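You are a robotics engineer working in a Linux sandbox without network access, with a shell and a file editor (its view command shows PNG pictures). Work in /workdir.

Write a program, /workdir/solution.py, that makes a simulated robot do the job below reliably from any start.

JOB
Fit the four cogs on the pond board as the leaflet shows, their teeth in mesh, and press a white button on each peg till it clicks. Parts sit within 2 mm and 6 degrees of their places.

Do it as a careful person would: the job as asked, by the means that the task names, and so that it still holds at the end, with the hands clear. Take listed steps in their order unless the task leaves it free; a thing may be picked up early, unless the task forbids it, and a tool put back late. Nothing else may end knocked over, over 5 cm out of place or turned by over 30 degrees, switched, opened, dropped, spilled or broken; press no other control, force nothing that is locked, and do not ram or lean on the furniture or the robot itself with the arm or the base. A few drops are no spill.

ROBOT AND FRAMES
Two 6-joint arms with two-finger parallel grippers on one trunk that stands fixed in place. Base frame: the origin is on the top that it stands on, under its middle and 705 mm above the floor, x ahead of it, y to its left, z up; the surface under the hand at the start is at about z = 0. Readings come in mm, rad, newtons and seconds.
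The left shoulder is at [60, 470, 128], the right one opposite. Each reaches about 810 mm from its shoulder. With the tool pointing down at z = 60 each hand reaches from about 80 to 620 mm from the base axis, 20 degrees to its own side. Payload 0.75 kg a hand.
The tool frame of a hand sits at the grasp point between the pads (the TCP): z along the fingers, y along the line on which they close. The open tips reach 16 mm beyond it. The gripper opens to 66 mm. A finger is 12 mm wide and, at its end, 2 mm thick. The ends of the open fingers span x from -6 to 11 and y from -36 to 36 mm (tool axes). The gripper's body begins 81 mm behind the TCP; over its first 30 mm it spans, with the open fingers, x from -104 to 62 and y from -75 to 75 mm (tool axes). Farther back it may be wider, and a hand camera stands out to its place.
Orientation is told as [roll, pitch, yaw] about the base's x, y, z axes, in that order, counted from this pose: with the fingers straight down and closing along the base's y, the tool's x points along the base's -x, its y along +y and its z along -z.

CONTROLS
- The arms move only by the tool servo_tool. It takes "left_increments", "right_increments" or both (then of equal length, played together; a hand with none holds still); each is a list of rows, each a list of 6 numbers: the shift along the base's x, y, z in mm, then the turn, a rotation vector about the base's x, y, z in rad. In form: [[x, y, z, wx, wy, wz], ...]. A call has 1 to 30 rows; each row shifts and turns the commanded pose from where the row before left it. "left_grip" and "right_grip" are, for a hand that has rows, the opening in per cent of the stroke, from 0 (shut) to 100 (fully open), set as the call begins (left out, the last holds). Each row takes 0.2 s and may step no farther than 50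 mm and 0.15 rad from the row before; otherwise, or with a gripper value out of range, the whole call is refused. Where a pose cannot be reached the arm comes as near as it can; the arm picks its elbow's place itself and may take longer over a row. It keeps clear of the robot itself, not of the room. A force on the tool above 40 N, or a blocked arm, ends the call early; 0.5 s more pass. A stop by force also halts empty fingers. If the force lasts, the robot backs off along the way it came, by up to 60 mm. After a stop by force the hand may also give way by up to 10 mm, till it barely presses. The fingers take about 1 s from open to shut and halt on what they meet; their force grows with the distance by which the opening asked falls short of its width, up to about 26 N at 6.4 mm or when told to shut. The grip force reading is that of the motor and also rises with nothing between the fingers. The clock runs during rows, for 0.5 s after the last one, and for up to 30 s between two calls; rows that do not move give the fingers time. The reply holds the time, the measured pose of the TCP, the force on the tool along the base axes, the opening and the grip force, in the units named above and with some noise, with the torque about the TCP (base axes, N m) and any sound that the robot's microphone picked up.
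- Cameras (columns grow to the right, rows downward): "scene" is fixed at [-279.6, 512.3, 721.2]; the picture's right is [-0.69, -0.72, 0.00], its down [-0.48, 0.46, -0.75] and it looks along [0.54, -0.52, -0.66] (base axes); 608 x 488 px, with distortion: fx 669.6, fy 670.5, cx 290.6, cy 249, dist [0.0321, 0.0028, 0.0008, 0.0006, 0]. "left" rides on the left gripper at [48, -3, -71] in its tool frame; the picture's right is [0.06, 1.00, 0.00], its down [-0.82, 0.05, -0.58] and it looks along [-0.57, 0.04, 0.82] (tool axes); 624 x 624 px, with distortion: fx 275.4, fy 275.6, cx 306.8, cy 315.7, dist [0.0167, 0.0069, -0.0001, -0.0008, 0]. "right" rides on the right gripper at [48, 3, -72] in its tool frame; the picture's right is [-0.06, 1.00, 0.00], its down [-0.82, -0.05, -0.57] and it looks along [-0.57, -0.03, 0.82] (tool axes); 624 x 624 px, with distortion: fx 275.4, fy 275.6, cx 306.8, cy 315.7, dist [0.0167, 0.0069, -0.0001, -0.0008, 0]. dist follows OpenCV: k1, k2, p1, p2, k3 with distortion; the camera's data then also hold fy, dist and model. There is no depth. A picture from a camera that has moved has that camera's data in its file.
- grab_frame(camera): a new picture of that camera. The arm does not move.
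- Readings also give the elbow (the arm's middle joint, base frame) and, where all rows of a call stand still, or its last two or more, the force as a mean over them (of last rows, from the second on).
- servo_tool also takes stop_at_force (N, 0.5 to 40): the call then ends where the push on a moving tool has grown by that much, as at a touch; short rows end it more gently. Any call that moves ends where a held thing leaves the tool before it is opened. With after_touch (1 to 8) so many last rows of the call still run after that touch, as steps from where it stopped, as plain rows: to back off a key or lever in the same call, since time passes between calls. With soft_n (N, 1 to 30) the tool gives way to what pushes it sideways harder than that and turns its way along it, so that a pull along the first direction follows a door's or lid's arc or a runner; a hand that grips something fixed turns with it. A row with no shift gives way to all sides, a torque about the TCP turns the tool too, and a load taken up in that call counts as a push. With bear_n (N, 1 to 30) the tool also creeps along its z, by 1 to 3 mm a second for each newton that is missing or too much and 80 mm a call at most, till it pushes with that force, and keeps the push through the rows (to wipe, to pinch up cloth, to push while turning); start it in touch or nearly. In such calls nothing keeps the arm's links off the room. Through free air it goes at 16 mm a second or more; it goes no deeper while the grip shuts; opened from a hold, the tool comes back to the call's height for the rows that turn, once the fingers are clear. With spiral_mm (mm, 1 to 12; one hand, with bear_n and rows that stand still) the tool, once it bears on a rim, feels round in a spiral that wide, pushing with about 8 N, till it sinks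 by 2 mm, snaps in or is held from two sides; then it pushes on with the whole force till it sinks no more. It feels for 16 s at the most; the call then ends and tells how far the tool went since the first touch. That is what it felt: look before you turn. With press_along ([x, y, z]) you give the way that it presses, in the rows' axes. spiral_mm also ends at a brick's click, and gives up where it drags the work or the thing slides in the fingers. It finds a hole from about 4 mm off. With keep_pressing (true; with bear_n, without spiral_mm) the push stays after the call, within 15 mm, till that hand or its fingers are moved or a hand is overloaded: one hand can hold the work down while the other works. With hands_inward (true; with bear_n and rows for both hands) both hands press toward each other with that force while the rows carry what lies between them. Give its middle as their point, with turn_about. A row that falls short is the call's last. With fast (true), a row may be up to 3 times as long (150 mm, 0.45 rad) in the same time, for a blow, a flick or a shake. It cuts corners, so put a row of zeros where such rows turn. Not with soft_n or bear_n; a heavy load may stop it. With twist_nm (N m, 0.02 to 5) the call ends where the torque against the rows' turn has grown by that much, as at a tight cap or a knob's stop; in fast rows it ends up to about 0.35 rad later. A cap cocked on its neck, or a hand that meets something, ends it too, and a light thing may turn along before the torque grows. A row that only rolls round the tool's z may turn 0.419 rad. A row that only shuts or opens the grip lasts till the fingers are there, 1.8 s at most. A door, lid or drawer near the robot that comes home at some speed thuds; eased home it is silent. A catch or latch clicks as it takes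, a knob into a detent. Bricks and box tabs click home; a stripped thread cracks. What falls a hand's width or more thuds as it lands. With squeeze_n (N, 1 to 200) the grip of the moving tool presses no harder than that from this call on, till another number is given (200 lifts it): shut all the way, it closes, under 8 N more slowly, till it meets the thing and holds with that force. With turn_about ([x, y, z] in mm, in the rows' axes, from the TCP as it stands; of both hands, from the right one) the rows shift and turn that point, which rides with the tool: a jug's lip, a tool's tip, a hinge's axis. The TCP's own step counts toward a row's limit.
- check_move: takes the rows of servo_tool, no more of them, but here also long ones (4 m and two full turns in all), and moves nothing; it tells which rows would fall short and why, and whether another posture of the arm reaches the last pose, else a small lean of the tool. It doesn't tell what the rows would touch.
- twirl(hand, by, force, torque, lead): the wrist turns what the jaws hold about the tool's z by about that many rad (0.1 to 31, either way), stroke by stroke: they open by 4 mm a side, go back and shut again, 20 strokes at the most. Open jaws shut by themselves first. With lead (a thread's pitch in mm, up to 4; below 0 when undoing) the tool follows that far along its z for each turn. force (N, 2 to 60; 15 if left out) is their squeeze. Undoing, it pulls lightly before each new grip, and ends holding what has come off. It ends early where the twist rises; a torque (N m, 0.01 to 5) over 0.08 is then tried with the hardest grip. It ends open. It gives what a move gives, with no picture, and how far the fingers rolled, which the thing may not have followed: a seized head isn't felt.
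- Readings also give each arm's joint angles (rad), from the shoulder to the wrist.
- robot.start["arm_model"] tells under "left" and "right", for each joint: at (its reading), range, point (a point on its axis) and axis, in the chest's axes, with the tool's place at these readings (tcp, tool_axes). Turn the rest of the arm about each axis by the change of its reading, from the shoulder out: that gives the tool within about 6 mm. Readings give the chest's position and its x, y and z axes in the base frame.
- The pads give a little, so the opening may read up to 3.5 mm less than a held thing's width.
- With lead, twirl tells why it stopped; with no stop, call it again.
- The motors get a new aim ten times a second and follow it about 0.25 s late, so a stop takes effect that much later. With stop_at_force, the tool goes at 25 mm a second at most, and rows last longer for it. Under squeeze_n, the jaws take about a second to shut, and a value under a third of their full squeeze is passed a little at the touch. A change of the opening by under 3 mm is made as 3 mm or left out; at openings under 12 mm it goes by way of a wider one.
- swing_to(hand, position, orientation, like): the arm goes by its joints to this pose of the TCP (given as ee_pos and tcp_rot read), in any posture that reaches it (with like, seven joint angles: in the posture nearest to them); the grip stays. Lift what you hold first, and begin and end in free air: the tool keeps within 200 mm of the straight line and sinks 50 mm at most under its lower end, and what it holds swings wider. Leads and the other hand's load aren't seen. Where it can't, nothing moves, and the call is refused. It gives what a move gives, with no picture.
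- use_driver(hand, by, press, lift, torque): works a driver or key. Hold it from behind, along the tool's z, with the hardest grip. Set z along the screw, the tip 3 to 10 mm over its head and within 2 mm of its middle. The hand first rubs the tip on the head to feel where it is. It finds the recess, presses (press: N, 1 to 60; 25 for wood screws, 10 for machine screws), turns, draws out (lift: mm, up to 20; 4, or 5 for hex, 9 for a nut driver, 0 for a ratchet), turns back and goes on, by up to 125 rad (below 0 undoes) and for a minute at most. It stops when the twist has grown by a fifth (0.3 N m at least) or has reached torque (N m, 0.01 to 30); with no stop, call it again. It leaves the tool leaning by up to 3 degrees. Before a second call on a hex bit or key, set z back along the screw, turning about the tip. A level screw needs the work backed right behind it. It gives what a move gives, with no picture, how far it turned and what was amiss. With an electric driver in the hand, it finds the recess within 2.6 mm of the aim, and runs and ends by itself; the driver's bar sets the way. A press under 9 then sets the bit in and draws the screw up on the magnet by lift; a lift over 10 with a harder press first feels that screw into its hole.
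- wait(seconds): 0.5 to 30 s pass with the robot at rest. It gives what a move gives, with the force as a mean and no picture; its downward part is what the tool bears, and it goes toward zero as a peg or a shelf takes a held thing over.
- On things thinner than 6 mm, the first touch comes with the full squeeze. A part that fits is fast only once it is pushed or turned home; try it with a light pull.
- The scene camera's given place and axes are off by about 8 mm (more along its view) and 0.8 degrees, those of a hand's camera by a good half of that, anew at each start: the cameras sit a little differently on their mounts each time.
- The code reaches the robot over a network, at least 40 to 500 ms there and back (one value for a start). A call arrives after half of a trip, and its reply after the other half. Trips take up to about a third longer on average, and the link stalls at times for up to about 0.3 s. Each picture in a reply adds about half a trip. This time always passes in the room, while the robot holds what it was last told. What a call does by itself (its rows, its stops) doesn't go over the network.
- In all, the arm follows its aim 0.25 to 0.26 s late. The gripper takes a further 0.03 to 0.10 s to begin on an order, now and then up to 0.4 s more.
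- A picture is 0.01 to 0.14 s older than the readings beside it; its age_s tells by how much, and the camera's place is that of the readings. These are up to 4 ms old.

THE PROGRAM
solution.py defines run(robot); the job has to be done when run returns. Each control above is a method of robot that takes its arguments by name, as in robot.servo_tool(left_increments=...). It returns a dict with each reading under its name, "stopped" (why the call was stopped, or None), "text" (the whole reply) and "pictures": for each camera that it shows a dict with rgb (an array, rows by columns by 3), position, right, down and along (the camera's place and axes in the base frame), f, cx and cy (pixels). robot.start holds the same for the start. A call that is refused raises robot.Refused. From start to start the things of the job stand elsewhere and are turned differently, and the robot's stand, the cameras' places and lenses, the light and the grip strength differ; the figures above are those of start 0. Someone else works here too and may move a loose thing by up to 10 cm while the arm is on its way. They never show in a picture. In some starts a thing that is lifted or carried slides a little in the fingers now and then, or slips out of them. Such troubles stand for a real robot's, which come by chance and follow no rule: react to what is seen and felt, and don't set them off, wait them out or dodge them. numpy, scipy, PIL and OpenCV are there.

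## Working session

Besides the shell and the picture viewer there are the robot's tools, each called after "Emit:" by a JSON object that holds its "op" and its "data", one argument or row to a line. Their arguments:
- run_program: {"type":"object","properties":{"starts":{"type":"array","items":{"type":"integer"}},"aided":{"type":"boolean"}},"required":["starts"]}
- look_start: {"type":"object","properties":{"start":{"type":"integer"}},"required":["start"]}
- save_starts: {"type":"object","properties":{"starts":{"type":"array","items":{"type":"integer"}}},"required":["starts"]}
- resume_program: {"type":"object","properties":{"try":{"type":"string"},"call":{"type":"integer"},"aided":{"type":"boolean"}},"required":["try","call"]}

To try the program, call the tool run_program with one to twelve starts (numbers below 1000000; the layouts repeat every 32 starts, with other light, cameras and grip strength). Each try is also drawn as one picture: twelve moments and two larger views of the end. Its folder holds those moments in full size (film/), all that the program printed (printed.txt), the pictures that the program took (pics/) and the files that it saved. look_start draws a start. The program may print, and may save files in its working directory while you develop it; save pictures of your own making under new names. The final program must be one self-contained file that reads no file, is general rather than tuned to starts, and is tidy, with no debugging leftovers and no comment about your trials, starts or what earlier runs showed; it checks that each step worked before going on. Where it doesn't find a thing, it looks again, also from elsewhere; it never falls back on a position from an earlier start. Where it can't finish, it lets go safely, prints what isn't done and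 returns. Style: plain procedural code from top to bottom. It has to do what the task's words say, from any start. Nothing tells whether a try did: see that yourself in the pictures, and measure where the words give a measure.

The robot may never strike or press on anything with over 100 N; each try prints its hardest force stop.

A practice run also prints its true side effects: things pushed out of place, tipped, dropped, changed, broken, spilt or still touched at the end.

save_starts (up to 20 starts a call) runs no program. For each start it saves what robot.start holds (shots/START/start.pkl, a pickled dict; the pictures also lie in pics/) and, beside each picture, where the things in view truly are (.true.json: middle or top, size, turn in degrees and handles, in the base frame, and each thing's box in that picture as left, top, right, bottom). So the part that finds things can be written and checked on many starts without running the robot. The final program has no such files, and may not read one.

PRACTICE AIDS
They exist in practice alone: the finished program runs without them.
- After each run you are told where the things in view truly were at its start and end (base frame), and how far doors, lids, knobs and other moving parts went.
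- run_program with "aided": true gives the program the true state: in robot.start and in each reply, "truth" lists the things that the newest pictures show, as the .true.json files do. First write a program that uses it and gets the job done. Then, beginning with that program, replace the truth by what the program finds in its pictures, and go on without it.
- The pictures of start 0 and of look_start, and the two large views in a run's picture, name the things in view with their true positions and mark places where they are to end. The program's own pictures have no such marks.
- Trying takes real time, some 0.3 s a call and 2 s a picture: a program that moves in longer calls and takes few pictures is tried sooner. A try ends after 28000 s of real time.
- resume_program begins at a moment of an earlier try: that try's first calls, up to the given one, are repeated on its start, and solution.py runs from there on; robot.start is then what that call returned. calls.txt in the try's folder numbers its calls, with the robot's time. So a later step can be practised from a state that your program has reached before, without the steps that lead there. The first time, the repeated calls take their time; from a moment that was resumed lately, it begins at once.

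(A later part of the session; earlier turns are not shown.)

Emit:
{"op": "run_program", "data": {
  "starts": [1,2,24,4],
  "aided": true
}}

```text
start 1: the program ran to its end; ended at 872 s after 709 calls; force stops 0; side effects: none; picture: runs/010_start1/film.png
truly, at the start (base frame, mm): cog board middle [290.0, 42.0, 26.0], turned -91.0 degrees; red cog middle [317.0, 355.0, 20.0], turned 73.0 degrees; yellow cog middle [252.0, -139.0, 18.0], turned 19.0 degrees; blue cog middle [339.0, -184.0, 18.0], turned 63.0 degrees; green cog middle [312.0, 240.0, 18.0], turned 35.0 degrees; peg button middle [230.0, 355.0, 15.0], turned -97.0 degrees; peg button middle [227.0, 295.0, 15.0], turned -97.0 degrees; peg button middle [226.0, 235.0, 15.0], turned -97.0 degrees; peg button middle [257.0, -213.0, 15.0], turned -91.0 degrees; wooden play tray middle [294.0, -172.0, 7.0], turned -91.0 degrees; leaflet middle [568.0, -9.0, 133.0], turned -98.0 degrees; wooden play tray middle [277.0, 319.0, 7.0], turned -97.0 degrees; teal fish ball middle [478.0, 384.0, 52.0], turned -90.0 degrees; green stacking ring middle [365.0, -315.0, 9.0], turned -90.0 degrees; green and orange spiky ball middle [579.0, 369.0, 59.0], turned 11.0 degrees; orange stacking ring middle [500.0, -325.0, 43.0], turned -90.0 degrees
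truly, at the end (base frame, mm): cog board middle [272.0, 64.0, 26.0], turned -84.0 degrees; red cog middle [258.0, 117.0, 33.0], turned -85.0 degrees; yellow cog middle [293.0, 72.0, 31.0], turned 62.0 degrees; blue cog middle [260.0, 36.0, 31.0], turned 103.0 degrees; green cog middle [303.0, 7.0, 31.0], turned 1.0 degrees; peg button middle [293.0, 72.0, 53.0], turned -127.0 degrees; peg button middle [260.0, 36.0, 54.0], turned -131.0 degrees; peg button middle [258.0, 117.0, 54.0], turned -128.0 degrees; peg button middle [303.0, 6.0, 53.0], turned -53.0 degrees; blue stacking ring middle [285.0, -370.0, 9.0], turned -90.0 degrees; red cube block middle [330.0, -440.0, 16.0], turned -90.0 degrees; wooden play tray middle [277.0, 319.0, 7.0], turned -97.0 degrees; blue cylinder block middle [308.0, -493.0, 19.0], turned -73.0 degrees; green stacking ring middle [365.0, -315.0, 9.0], turned -90.0 degrees; yellow triangle block middle [335.0, -543.0, 19.0], turned -56.0 degrees; teal fish ball middle [478.0, 384.0, 52.0], turned -90.0 degrees
truly, parts that move: shape sorter lid turns from 0 (shut) to 115 (open) degrees: -0 at the start, -0 to -0 on the way, -0 at the end; top grey drawer slides from 0 (shut) to 296 (open) mm: 0 at the start, 0 to 0 on the way, 0 at the end
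8]
[630] parts white [(np.float64(0.89), [221.3, 296.0, 7.5])]
[633] at grasp [0.07 0.66 0.3 ] [ 3.13 -0.75 19.29]
[634] width 17.0
[636] held 1.0 [ 2.84  0.26 18.89] [-0.29  0.26 -0.4   0.04  0.02  0.  ]
[640] board 406 [ 0.08  0.91 -0.22  0.04 -0.01 -0.02]
[640] held 0.98 [ 3.22  0.21 18.01] [ 0.38 -0.05 -0.88  0.03  0.06 -0.01]
[642] board 330 [ 0.34 -0.01  0.37  0.05  0.    0.02]
[642] held 1.0 [ 3.36  0.25 17.76] [ 0.14  0.04 -0.25  0.01  0.03 -0.  ]
[647] lag 29.0 [-0.3   0.81  1.92] [-0.29 -0.22  0.36] [2.1, -4.2, 3.9]
[648] board 297 [0.15 0.19 0.13 0.03 0.03 0.04]
[648] seat white 0.95 [-0.47 -0.5  30.56] [0.26 0.06] -0.04
[653] board 502 [-0.47 -0.34 -0.55 -0.04 -0.04 -0.06]
[653] seat white 1.0 [-0.03 -0.31 29.24] [0.19 0.18] -0.03
[657] press [ 0.05 -0.02  0.5 ] [1.0, -3.1, 4.6]
[659] press 3 [ 0.26 -0.42  0.22] [-0.7, -0.5, 13.2]
[660] press 6 [ 0.37 -0.42  0.24] [-1.4, 0.4, 15.4]
[661] press 9 [ 0.57 -1.12 -0.12] [1.3, -4.9, 19.0]
[662] press 12 [ 0.57 -1.02 -0.11] [1.1, -1.6, 22.6]
[663] press 15 [ 0.57 -1.02 -0.07] [0.0, -0.5, 25.0]
[664] press 18 [ 0.57 -0.92 -0.06] [-1.5, 1.8, 29.8]
[665] press 21 [ 0.67 -0.92 -0.04] [-2.5, 2.2, 31.7]
[666] press 24 [ 0.68 -0.92 -0.11] [-1.6, 3.8, 34.8]
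[671] board 495 [-0.14 -0.34  0.01 -0.03 -0.01  0.01]
[671] seat white 1.0 [-0.38 -0.   28.91] [-0.24  0.15] 0.02
[675] press [-1.12  1.38  0.26] [4.2, -7.9, 13.0]
[677] press 3 [-1.11  1.08  0.09] [2.9, -6.5, 15.1]
[678] press 6 [-1.02  0.37 -0.05] [3.8, -4.3, 17.7]
[679] press 9 [-1.02  0.37 -0.04] [0.0, 0.5, 20.7]
[680] press 12 [-1.02  0.37 -0.13] [-1.6, 2.1, 24.4]
[681] press 15 [-0.92  0.47 -0.07] [0.1, 0.6, 25.6]
[682] press 18 [-0.92  0.57 -0.06] [0.1, 1.7, 29.3]
[683] press 21 [-0.91  0.58 -0.04] [-1.0, 4.2, 32.0]
[684] press 24 [-0.82  0.57 -0.03] [-1.9, 4.7, 35.0]
[689] board 505 [-0.12  0.32 -0.08  0.01 -0.02 -0.04]
[689] seat white 1.0 [-0.38 -0.42 28.91] [0.02 0.31] -0.04
[693] press [ 0.75 -0.42  1.17] [1.7, -1.8, 4.0]
[695] press 3 [ 1.25 -1.02  0.3 ] [2.6, -5.9, 15.6]
[696] press 6 [ 1.26 -1.32  0.14] [3.6, -7.1, 16.2]
[697] press 9 [ 1.26 -1.92  0.16] [1.7, -3.8, 18.3]
[698] press 12 [ 1.25 -1.82  0.19] [2.7, -4.2, 22.3]
[699] press 15 [ 1.26 -1.82  0.21] [2.1, -1.6, 23.2]
[700] press 18 [ 1.26 -1.62  0.25] [2.0, -2.2, 25.7]
[701] press 21 [ 1.26 -1.62  0.27] [0.9, 0.2, 30.0]
[702] press 24 [ 1.36 -1.62  0.28] [-1.2, 3.5, 33.3]
[707] board 492 [ 0.35 -0.19 -0.   -0.   -0.    0.06]
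[707] seat white 1.0 [-0.39 -0.39 28.94] [0.06 0.04] 0.12

start 2: the program ran to its end; ended at 646 s after 445 calls; force stops 0; side effects: none; picture: runs/010_start2/film.png
truly, at the start (base frame, mm): cog board middle [319.0, 95.0, 26.0], turned -96.0 degrees; red cog middle [311.0, 408.0, 20.0], turned 80.0 degrees; yellow cog middle [251.0, -93.0, 18.0], turned 20.0 degrees; blue cog middle [339.0, -137.0, 18.0], turned 64.0 degrees; green cog middle [319.0, 293.0, 18.0], turned 42.0 degrees; peg button middle [225.0, 399.0, 15.0], turned -90.0 degrees; peg button middle [229.0, 339.0, 15.0], turned -90.0 degrees; peg button middle [234.0, 279.0, 15.0], turned -90.0 degrees; peg button middle [257.0, -167.0, 15.0], turned -90.0 degrees; wooden play tray middle [293.0, -125.0, 7.0], turned -90.0 degrees; teal fish ball middle [478.0, 434.0, 52.0], turned -90.0 degrees; wooden play tray middle [275.0, 369.0, 7.0], turned -90.0 degrees; leaflet middle [527.0, 67.0, 133.0], turned -94.0 degrees; green and orange spiky ball middle [579.0, 419.0, 59.0], turned 11.0 degrees; pink and blue spiky ball middle [536.0, 519.0, 59.0], turned 13.0 degrees; clear scalloped dish middle [531.0, 458.0, 15.0], turned -90.0 degrees
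truly, at the end (base frame, mm): cog board middle [316.0, 89.0, 26.0], turned -94.0 degrees; red cog middle [312.0, 144.0, 33.0], turned -95.0 degrees; yellow cog middle [338.0, 94.0, 31.0], turned 13.0 degrees; blue cog middle [300.0, 64.0, 31.0], turned 93.0 degrees; green cog middle [337.0, 27.0, 31.0], turned 23.0 degrees; peg button middle [300.0, 64.0, 53.0], turned -116.0 degrees; peg button middle [338.0, 94.0, 53.0], turned -115.0 degrees; peg button middle [312.0, 144.0, 53.0], turned -113.0 degrees; peg button middle [337.0, 27.0, 53.0], turned -50.0 degrees; blue cylinder block middle [308.0, -443.0, 19.0], turned -73.0 degrees; red cube block middle [330.0, -390.0, 16.0], turned -90.0 degrees; wooden play tray middle [275.0, 369.0, 7.0], turned -90.0 degrees; blue stacking ring middle [285.0, -320.0, 9.0], turned -90.0 degrees; green stacking ring middle [365.0, -265.0, 9.0], turned -90.0 degrees; green hexagon block middle [308.0, -549.0, 19.0], turned -39.0 degrees; shape sorter lid middle [463.0, -465.0, 89.0], turned to -0.0 degrees (shut 0.0, open 115.0)
truly, parts that move: left birch drawer slides from 0 (shut) to 304 (open) mm: 0 at the start, 0 to 0 on the way, 0 at the end; shape sorter lid turns from 0 (shut) to 115 (open) degrees: -0 at the start, -0 to -0 on the way, -0 at the end; top grey drawer slides from 0 (shut) to 296 (open) mm: 0 at the start, 0 to 0 on the way, 0 at the end
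42 [-0.    0.04 -0.17  0.04  0.02 -0.  ]
[370] seat white 1.0 [ 0.4  -0.31 32.89] [-0.48  0.11] 0.01
[371] lag 26.5 [-0.44  0.09  1.73] [0.29 0.23 0.01] [-0.1, -0.4, 4.3]
[372] board 221 [-0.13 -0.12  0.33 -0.03  0.01 -0.01]
[372] seat white 1.0 [ 0.32 -0.13 28.09] [-0.48 -0.03] -0.12
[377] board 439 [ 0.65  0.48 -0.02  0.05 -0.    0.08]
[377] seat white 1.0 [ 0.14 -0.27 28.77] [0.3  0.54] 0.05
[382] press [-0.49  0.34  0.19] [1.2, -0.9, 6.9]
[384] press 3 [-0.39  0.14 -0.01] [0.4, -0.9, 11.0]
[385] TEXT heard: snap
[385] press 6 [-0.09 -0.07 -0.91] [3.4, -2.5, 17.6]
[390] board 437 [-0.27 -0.13  0.02  0.02  0.01  0.01]
[390] seat white 1.0 [-0.13 -0.26 27.58] [-0.06  0.63] 0.03
[393] parts white [(np.float64(0.49), [217.1, 406.0, 6.0]), (np.float64(0.42), [346.4, 71.1, 6.2]), (np.float64(0.29), [315.6, 126.8, 6.6])]
[393] ===== white left blue 0.49 [217.12 405.96   6.02]
[396] parts white [(np.float64(0.94), [216.8, 404.8, 5.6])]
[396] plan [  0.    0.  -29.6]
[398] parts white [(np.float64(0.96), [216.6, 404.2, 6.4])]
[400] at grasp [-0.25  0.26  0.33] [ 2.72 -0.31 19.34]
[401] width 16.9
[403] held 1.0 [ 2.98 -0.12 19.86] [ 0.26 -0.12  0.52  0.06 -0.04  0.01]
[407] board 415 [ 0.59 -0.23  0.37 -0.07 -0.08 -0.01]
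[407] held 0.94 [ 3.39 -0.13 18.8 ] [ 0.41 -0.01 -1.06 -0.04  0.07  0.  ]
[409] board 370 [-0.4  -0.05 -0.13 -0.03 -0.01 -0.07]
[409] held 0.94 [ 3.48 -0.09 18.63] [ 0.1   0.04 -0.17  0.    0.   -0.01]
[416] lag 29.0 [-0.81  0.87 -0.05] [0.18 0.2  0.15] [2.3, -1.4, 8.9]
[417] board 320 [-0.04 -0.05  0.27 -0.02  0.03  0.  ]
[417] seat white 1.0 [-0.15 -0.7  28.9 ] [ 0.1  -0.02] 0.01
[422] board 506 [ 0.43  0.38 -0.18  0.01 -0.05 -0.01]
[422] seat white 1.0 [-0.16 -0.58 29.06] [0.22 0.25] 0.04
[426] press [ 0.01 -0.61  0.49] [3.4, -3.2, 8.8]
[428] press 3 [ 0.3  -1.42 -0.15] [3.8, -6.8, 15.1]
[429] press 6 [ 0.19 -1.93 -0.39] [3.5, -4.4, 14.6]
[430] press 9 [ 0.17 -2.04 -0.62] [2.8, -3.8, 19.5]
[431] press 12 [ 0.25 -2.26 -0.66] [2.3, -1.9, 21.4]
[432] press 15 [ 1.11 -3.57 -0.75] [1.3, -2.6, 23.1]
[433] press 18 [ 1.01 -3.59 -0.77] [1.8, -2.5, 26.2]
[434] press 21 [ 0.99 -3.81 -0.81] [0.9, -0.9, 30.3]
[435] press 24 [ 1.36 -5.54 -1.02] [1.1, -0.6, 27.8]
[436] press 27 [ 1.12 -8.28 -2.26] [0.2, -4.5, 24.7]
[437] press 30 [ 0.81 -9.5  -2.81] [0.3, -3.4, 26.5]
[438] TEXT heard: snap
[438] press 33 [  0.16 -10.5   -6.74] [2.8, -6.8, 31.9]
[443] board 520 [-1.84 -3.09 -0.32  0.01  0.01  2.86]
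[443] seat white 1.0 [-0.08 -0.2  27.99] [0.11 0.12] -0.03

start 24: the program ran to its end; ended at 1015 s after 935 calls; force stops 0; side effects: none; picture: runs/010_start24/film.png
truly, at the start (base frame, mm): cog board middle [327.0, 141.0, 26.0], turned -98.0 degrees; red cog middle [309.0, 467.0, 20.0], turned 78.0 degrees; yellow cog middle [268.0, -45.0, 18.0], turned 20.0 degrees; blue cog middle [356.0, -88.0, 18.0], turned 64.0 degrees; green cog middle [314.0, 352.0, 18.0], turned 40.0 degrees; peg button middle [223.0, 461.0, 15.0], turned -92.0 degrees; peg button middle [225.0, 401.0, 15.0], turned -92.0 degrees; peg button middle [228.0, 340.0, 15.0], turned -92.0 degrees; peg button middle [274.0, -119.0, 15.0], turned -90.0 degrees; wooden play tray middle [310.0, -77.0, 7.0], turned -90.0 degrees; wooden play tray middle [272.0, 429.0, 7.0], turned -92.0 degrees; teal fish ball middle [478.0, 484.0, 52.0], turned -90.0 degrees; green stacking ring middle [365.0, -215.0, 9.0], turned -90.0 degrees; blue stacking ring middle [285.0, -270.0, 9.0], turned -90.0 degrees; leaflet middle [596.0, 127.0, 133.0], turned -89.0 degrees; yellow stacking ring middle [500.0, -225.0, 61.0], turned -90.0 degrees
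truly, at the end (base frame, mm): cog board middle [311.0, 118.0, 26.0], turned -108.0 degrees; red cog middle [320.0, 172.0, 33.0], turned -108.0 degrees; yellow cog middle [334.0, 118.0, 31.0], turned -1.0 degrees; blue cog middle [290.0, 98.0, 31.0], turned 54.0 degrees; green cog middle [317.0, 53.0, 31.0], turned 6.0 degrees; peg button middle [334.0, 117.0, 53.0], turned -119.0 degrees; peg button middle [290.0, 98.0, 53.0], turned -126.0 degrees; peg button middle [320.0, 172.0, 53.0], turned -130.0 degrees; peg button middle [318.0, 53.0, 54.0], turned -66.0 degrees; blue cylinder block middle [308.0, -393.0, 19.0], turned -73.0 degrees; red cube block middle [330.0, -340.0, 16.0], turned -90.0 degrees; wooden play tray middle [272.0, 429.0, 7.0], turned -92.0 degrees; yellow triangle block middle [335.0, -443.0, 19.0], turned -56.0 degrees; blue stacking ring middle [285.0, -270.0, 9.0], turned -90.0 degrees; green hexagon block middle [308.0, -499.0, 19.0], turned -39.0 degrees; shape sorter lid middle [463.0, -415.0, 89.0], turned to -0.0 degrees (shut 0.0, open 115.0)
truly, parts that move: shape sorter lid turns from 0 (shut) to 115 (open) degrees: -0 at the start, -0 to -0 on the way, -0 at the end; top grey drawer slides from 0 (shut) to 296 (open) mm: 0 at the start, 0 to 0 on the way, 0 at the end
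 0.13 -0.21 -0.02 -0.02  0.   -0.02]
[857] seat white 0.88 [ 0.32 -0.5  35.68] [ 0.74 -0.16] 0.04
[859] board 367 [-0.13 -0.12  0.14 -0.01 -0.    0.02]
[859] held 0.81 [ 3.79  0.24 15.92] [ 1.22  0.06 -2.18 -0.08  0.16 -0.01]
[866] lag 29.0 [0.01 0.98 2.11] [ 0.   -0.03 -0.06] [0.6, -1.6, 6.3]
[867] board 342 [ 0.11  0.19  0.21  0.01 -0.   -0.02]
[867] seat white 0.95 [-0.11 -0.93 31.82] [-0.23  0.32] 0.0
[868] lag 26.5 [-0.39  0.79  4.01] [-0.08 -0.17  0.06] [1.2, -0.1, 15.9]
[869] board 341 [-0.01  0.08 -0.28  0.    0.    0.01]
[869] seat white 0.95 [-0.08 -0.95 31.03] [-0.35  0.21] 0.02
[874] board 490 [-0.17  0.18 -0.2   0.   -0.01 -0.01]
[874] seat white 1.0 [-0.06 -0.4  29.61] [0.28 0.13] 0.13
[882] press [-0.35  0.67  1.2 ] [2.0, -2.2, 4.2]
[884] press 3 [-0.33 -0.42  0.54] [0.7, 0.4, 11.0]
[885] press 6 [-0.33 -0.72  0.54] [0.2, -0.1, 12.1]
[886] press 9 [-0.23 -0.91  0.34] [0.5, 0.9, 18.6]
[887] press 12 [-0.22 -0.91  0.35] [-0.6, 1.1, 23.6]
[888] press 15 [-0.32 -0.9   0.36] [-2.2, 3.0, 27.7]
[889] press 18 [-0.3  -0.89  0.37] [-2.7, 5.3, 32.4]
[890] press 21 [-0.28 -0.78  0.4 ] [-2.9, 5.5, 33.0]
[892] TEXT heard: snap
[895] board 514 [ 0.06 -0.09 -0.19  0.01  0.    0.03]
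[895] seat white 1.0 [-0.05 -0.45 28.79] [ 0.15 -0.25] 0.03
[895] ===== white left yellow 0.88 [224.97 457.71   5.96]
[898] parts white [(np.float64(0.94), [224.8, 457.4, 6.2])]
[898] plan [  0.     0.   -26.73]
[900] parts white [(np.float64(0.94), [225.1, 457.3, 7.0]), (np.float64(0.28), [248.2, 629.8, 6.0])]
[902] at grasp [-0.19  0.26 -0.  ] [ 2.86 -0.25 18.99]
[903] width 16.8
[905] held 1.0 [ 2.36  0.19 19.32] [-0.51  0.19  0.33  0.09 -0.03 -0.  ]
[909] board 346 [-0.3  -0.11 -0.06  0.09  0.02 -0.02]
[909] held 0.88 [ 2.47  0.17 19.32] [ 0.11 -0.03 -0.   -0.02 -0.01 -0.  ]
[911] board 263 [ 0.   -0.21  0.24  0.    0.01 -0.01]
[911] held 1.0 [ 2.55  0.18 19.08] [ 0.08  0.02 -0.24  0.    0.01 -0.  ]
[915] lag 29.0 [0.08 0.69 1.85] [ 0.05 -0.36  0.03] [0.9, -1.2, 2.9]
[916] board 220 [-0.   -0.06  0.37  0.04 -0.01  0.02]
[916] seat white 1.0 [-0.21 -0.29 30.12] [0.26 0.05] -0.01
[921] board 450 [-0.19  0.29 -0.44 -0.02  0.01  0.03]
[921] seat white 0.97 [-0.25 -0.32 29.67] [-0.11 -0.2 ] -0.06
[925] press [ 0.63 -0.27  0.97] [3.0, -2.4, 6.8]
[927] press 3 [ 1.04 -1.16  0.89] [1.8, -2.3, 11.3]
[928] TEXT heard: snap
[928] press 6 [ 0.75 -1.26 -0.19] [0.0, -0.6, 17.0]
[933] board 418 [-0.03 -0.12 -0.03 -0.    0.01 -0.01]
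[933] seat white 0.98 [-0.12 -0.49 28.26] [0.07 0.19] 0.1

start 4: the program ran to its end; ended at 659 s after 488 calls; force stops 0; side effects: none; picture: runs/010_start4/film.png
truly, at the start (base frame, mm): cog board middle [359.0, 37.0, 26.0], turned -96.0 degrees; red cog middle [327.0, 371.0, 20.0], turned 78.0 degrees; yellow cog middle [251.0, -143.0, 18.0], turned 20.0 degrees; blue cog middle [339.0, -187.0, 18.0], turned 64.0 degrees; green cog middle [333.0, 256.0, 18.0], turned 40.0 degrees; peg button middle [241.0, 363.0, 15.0], turned -92.0 degrees; peg button middle [243.0, 303.0, 15.0], turned -92.0 degrees; peg button middle [247.0, 243.0, 15.0], turned -92.0 degrees; peg button middle [257.0, -217.0, 15.0], turned -90.0 degrees; wooden play tray middle [290.0, 332.0, 7.0], turned -92.0 degrees; teal fish ball middle [478.0, 384.0, 52.0], turned -90.0 degrees; wooden play tray middle [293.0, -175.0, 7.0], turned -90.0 degrees; green and orange spiky ball middle [579.0, 369.0, 59.0], turned 11.0 degrees; clear scalloped dish middle [531.0, 408.0, 15.0], turned -90.0 degrees; leaflet middle [586.0, 1.0, 133.0], turned -99.0 degrees; pink and blue spiky ball middle [536.0, 469.0, 59.0], turned 13.0 degrees
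truly, at the end (base frame, mm): cog board middle [359.0, 37.0, 26.0], turned -96.0 degrees; red cog middle [357.0, 91.0, 33.0], turned -96.0 degrees; yellow cog middle [381.0, 40.0, 31.0], turned 47.0 degrees; blue cog middle [342.0, 12.0, 31.0], turned 92.0 degrees; green cog middle [379.0, -26.0, 31.0], turned 18.0 degrees; peg button middle [342.0, 12.0, 54.0], turned -130.0 degrees; peg button middle [382.0, 40.0, 53.0], turned -123.0 degrees; peg button middle [357.0, 91.0, 53.0], turned -119.0 degrees; peg button middle [379.0, -26.0, 53.0], turned -62.0 degrees; blue stacking ring middle [285.0, -370.0, 9.0], turned -90.0 degrees; red cube block middle [330.0, -440.0, 16.0], turned -90.0 degrees; wooden play tray middle [290.0, 332.0, 7.0], turned -92.0 degrees; blue cylinder block middle [308.0, -493.0, 19.0], turned -73.0 degrees; green stacking ring middle [365.0, -315.0, 9.0], turned -90.0 degrees; yellow triangle block middle [335.0, -543.0, 19.0], turned -56.0 degrees; shape sorter lid middle [463.0, -515.0, 89.0], turned to -0.0 degrees (shut 0.0, open 115.0)
truly, parts that move: shape sorter lid turns from 0 (shut) to 115 (open) degrees: -0 at the start, -0 to -0 on the way, -0 at the end; top grey drawer slides from 0 (shut) to 296 (open) mm: 0 at the start, 0 to 0 on the way, 0 at the end
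eat white 0.9 [-0.39 -0.88 29.31] [ 0.37 -0.36] 0.05
[415] board 529 [-0.42 -0.49 -0.41 -0.01 -0.07 -0.06]
[415] seat white 1.0 [-0.46 -0.78 30.27] [-0.01 -0.07] -0.02
[420] press [-0.2  -1.95  4.57] [9.1, -15.2, 0.5]
[422] press 3 [-0.18 -1.46  1.68] [9.0, -14.8, 1.1]
[423] press 6 [ 0.02 -1.77  0.48] [8.4, -14.3, 1.1]
[424] press 9 [ 0.13 -1.97  0.39] [7.0, -13.3, 4.1]
[425] press 12 [ 0.23 -2.07  0.49] [5.5, -9.7, 3.3]
[426] press 15 [ 0.34 -2.17  0.41] [8.3, -11.6, 5.9]
[427] press 18 [ 0.35 -2.27  0.32] [6.0, -10.6, 9.2]
[428] press 21 [ 0.35 -2.87  0.33] [6.2, -9.6, 9.2]
[429] press 24 [ 0.75 -3.37  0.14] [5.3, -9.1, 11.1]
[430] press 27 [ 0.67 -4.27 -0.33] [4.5, -10.0, 11.0]
[431] press 30 [ 0.37 -5.17 -0.42] [5.9, -10.0, 12.9]
[432] press 33 [ 0.07 -5.67 -0.61] [2.3, -5.2, 11.5]
[433] press 36 [-0.42 -6.16 -1.  ] [4.2, -9.5, 15.6]
[434] press 39 [-0.42 -6.56 -1.09] [1.1, -5.2, 14.3]
[435] press 42 [-2.81 -8.78 -8.18] [0.2, -6.1, 9.0]
[436] press 45 [ -4.39  -9.68 -11.46] [1.7, -9.8, 7.0]
[441] board 504 [ 0.29  0.37  0.2  -0.01 -0.01 -0.02]
[441] seat white 1.0 [-0.53 -0.67 30.  ] [0.26 0.14] -0.08
[448] press [-0.77  0.72  0.25] [2.6, -5.2, 4.7]
[450] press 3 [-0.47  0.23  0.15] [-0.6, 1.4, 7.8]
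[451] press 6 [-0.46 -0.38 -0.13] [3.8, -8.0, 14.7]
[452] press 9 [-0.26 -0.88 -0.33] [3.9, -6.7, 17.5]
[453] press 12 [-0.26 -0.88 -0.32] [3.0, -5.7, 19.4]
[454] press 15 [-0.25 -0.88 -0.3 ] [2.3, -4.2, 20.4]
[455] press 18 [-0.25 -0.89 -0.3 ] [1.6, -2.6, 21.7]
[456] press 21 [-0.34 -0.89 -0.29] [1.4, -3.6, 24.3]
[457] press 24 [-0.14 -1.09 -0.19] [-3.1, 4.0, 24.5]
[458] press 27 [-0.14 -1.09 -0.18] [-1.5, 2.3, 28.9]
[459] press 30 [-0.14 -1.09 -0.18] [-2.2, 2.5, 33.3]
[464] board 534 [-0.04 -0.   -0.1   0.01 -0.    0.01]
[464] seat white 1.0 [-0.48 -0.77 30.22] [0.16 0.08] -0.09
[470] press [-0.97  0.5   0.2 ] [3.1, -3.6, 8.7]
[472] press 3 [-0.87  0.2   0.1 ] [5.1, -8.3, 14.8]
[473] press 6 [-0.67 -0.4  -0.28] [4.9, -9.7, 16.6]
[474] press 9 [-0.76 -0.61 -0.47] [3.6, -10.1, 17.4]
[475] press 12 [-0.76 -0.71 -0.47] [4.2, -6.2, 19.2]
[476] press 15 [-0.76 -0.61 -0.46] [2.5, -5.0, 21.7]
[477] press 18 [-0.75 -0.61 -0.46] [1.2, -3.4, 22.9]
[478] press 21 [-0.65 -0.61 -0.45] [1.3, -0.8, 26.4]
[479] press 24 [-0.65 -0.51 -0.46] [1.0, 0.0, 28.7]
[480] press 27 [-0.65 -0.51 -0.45] [0.2, 1.8, 31.8]
[481] press 30 [-0.64 -0.51 -0.44] [-0.2, 1.9, 35.7]
[486] board 533 [-0.36 -0.15 -0.05 -0.01  0.02  0.02]
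[486] seat white 1.0 [-0.28 -0.87 30.01] [0.18 0.1 ] -0.01
```

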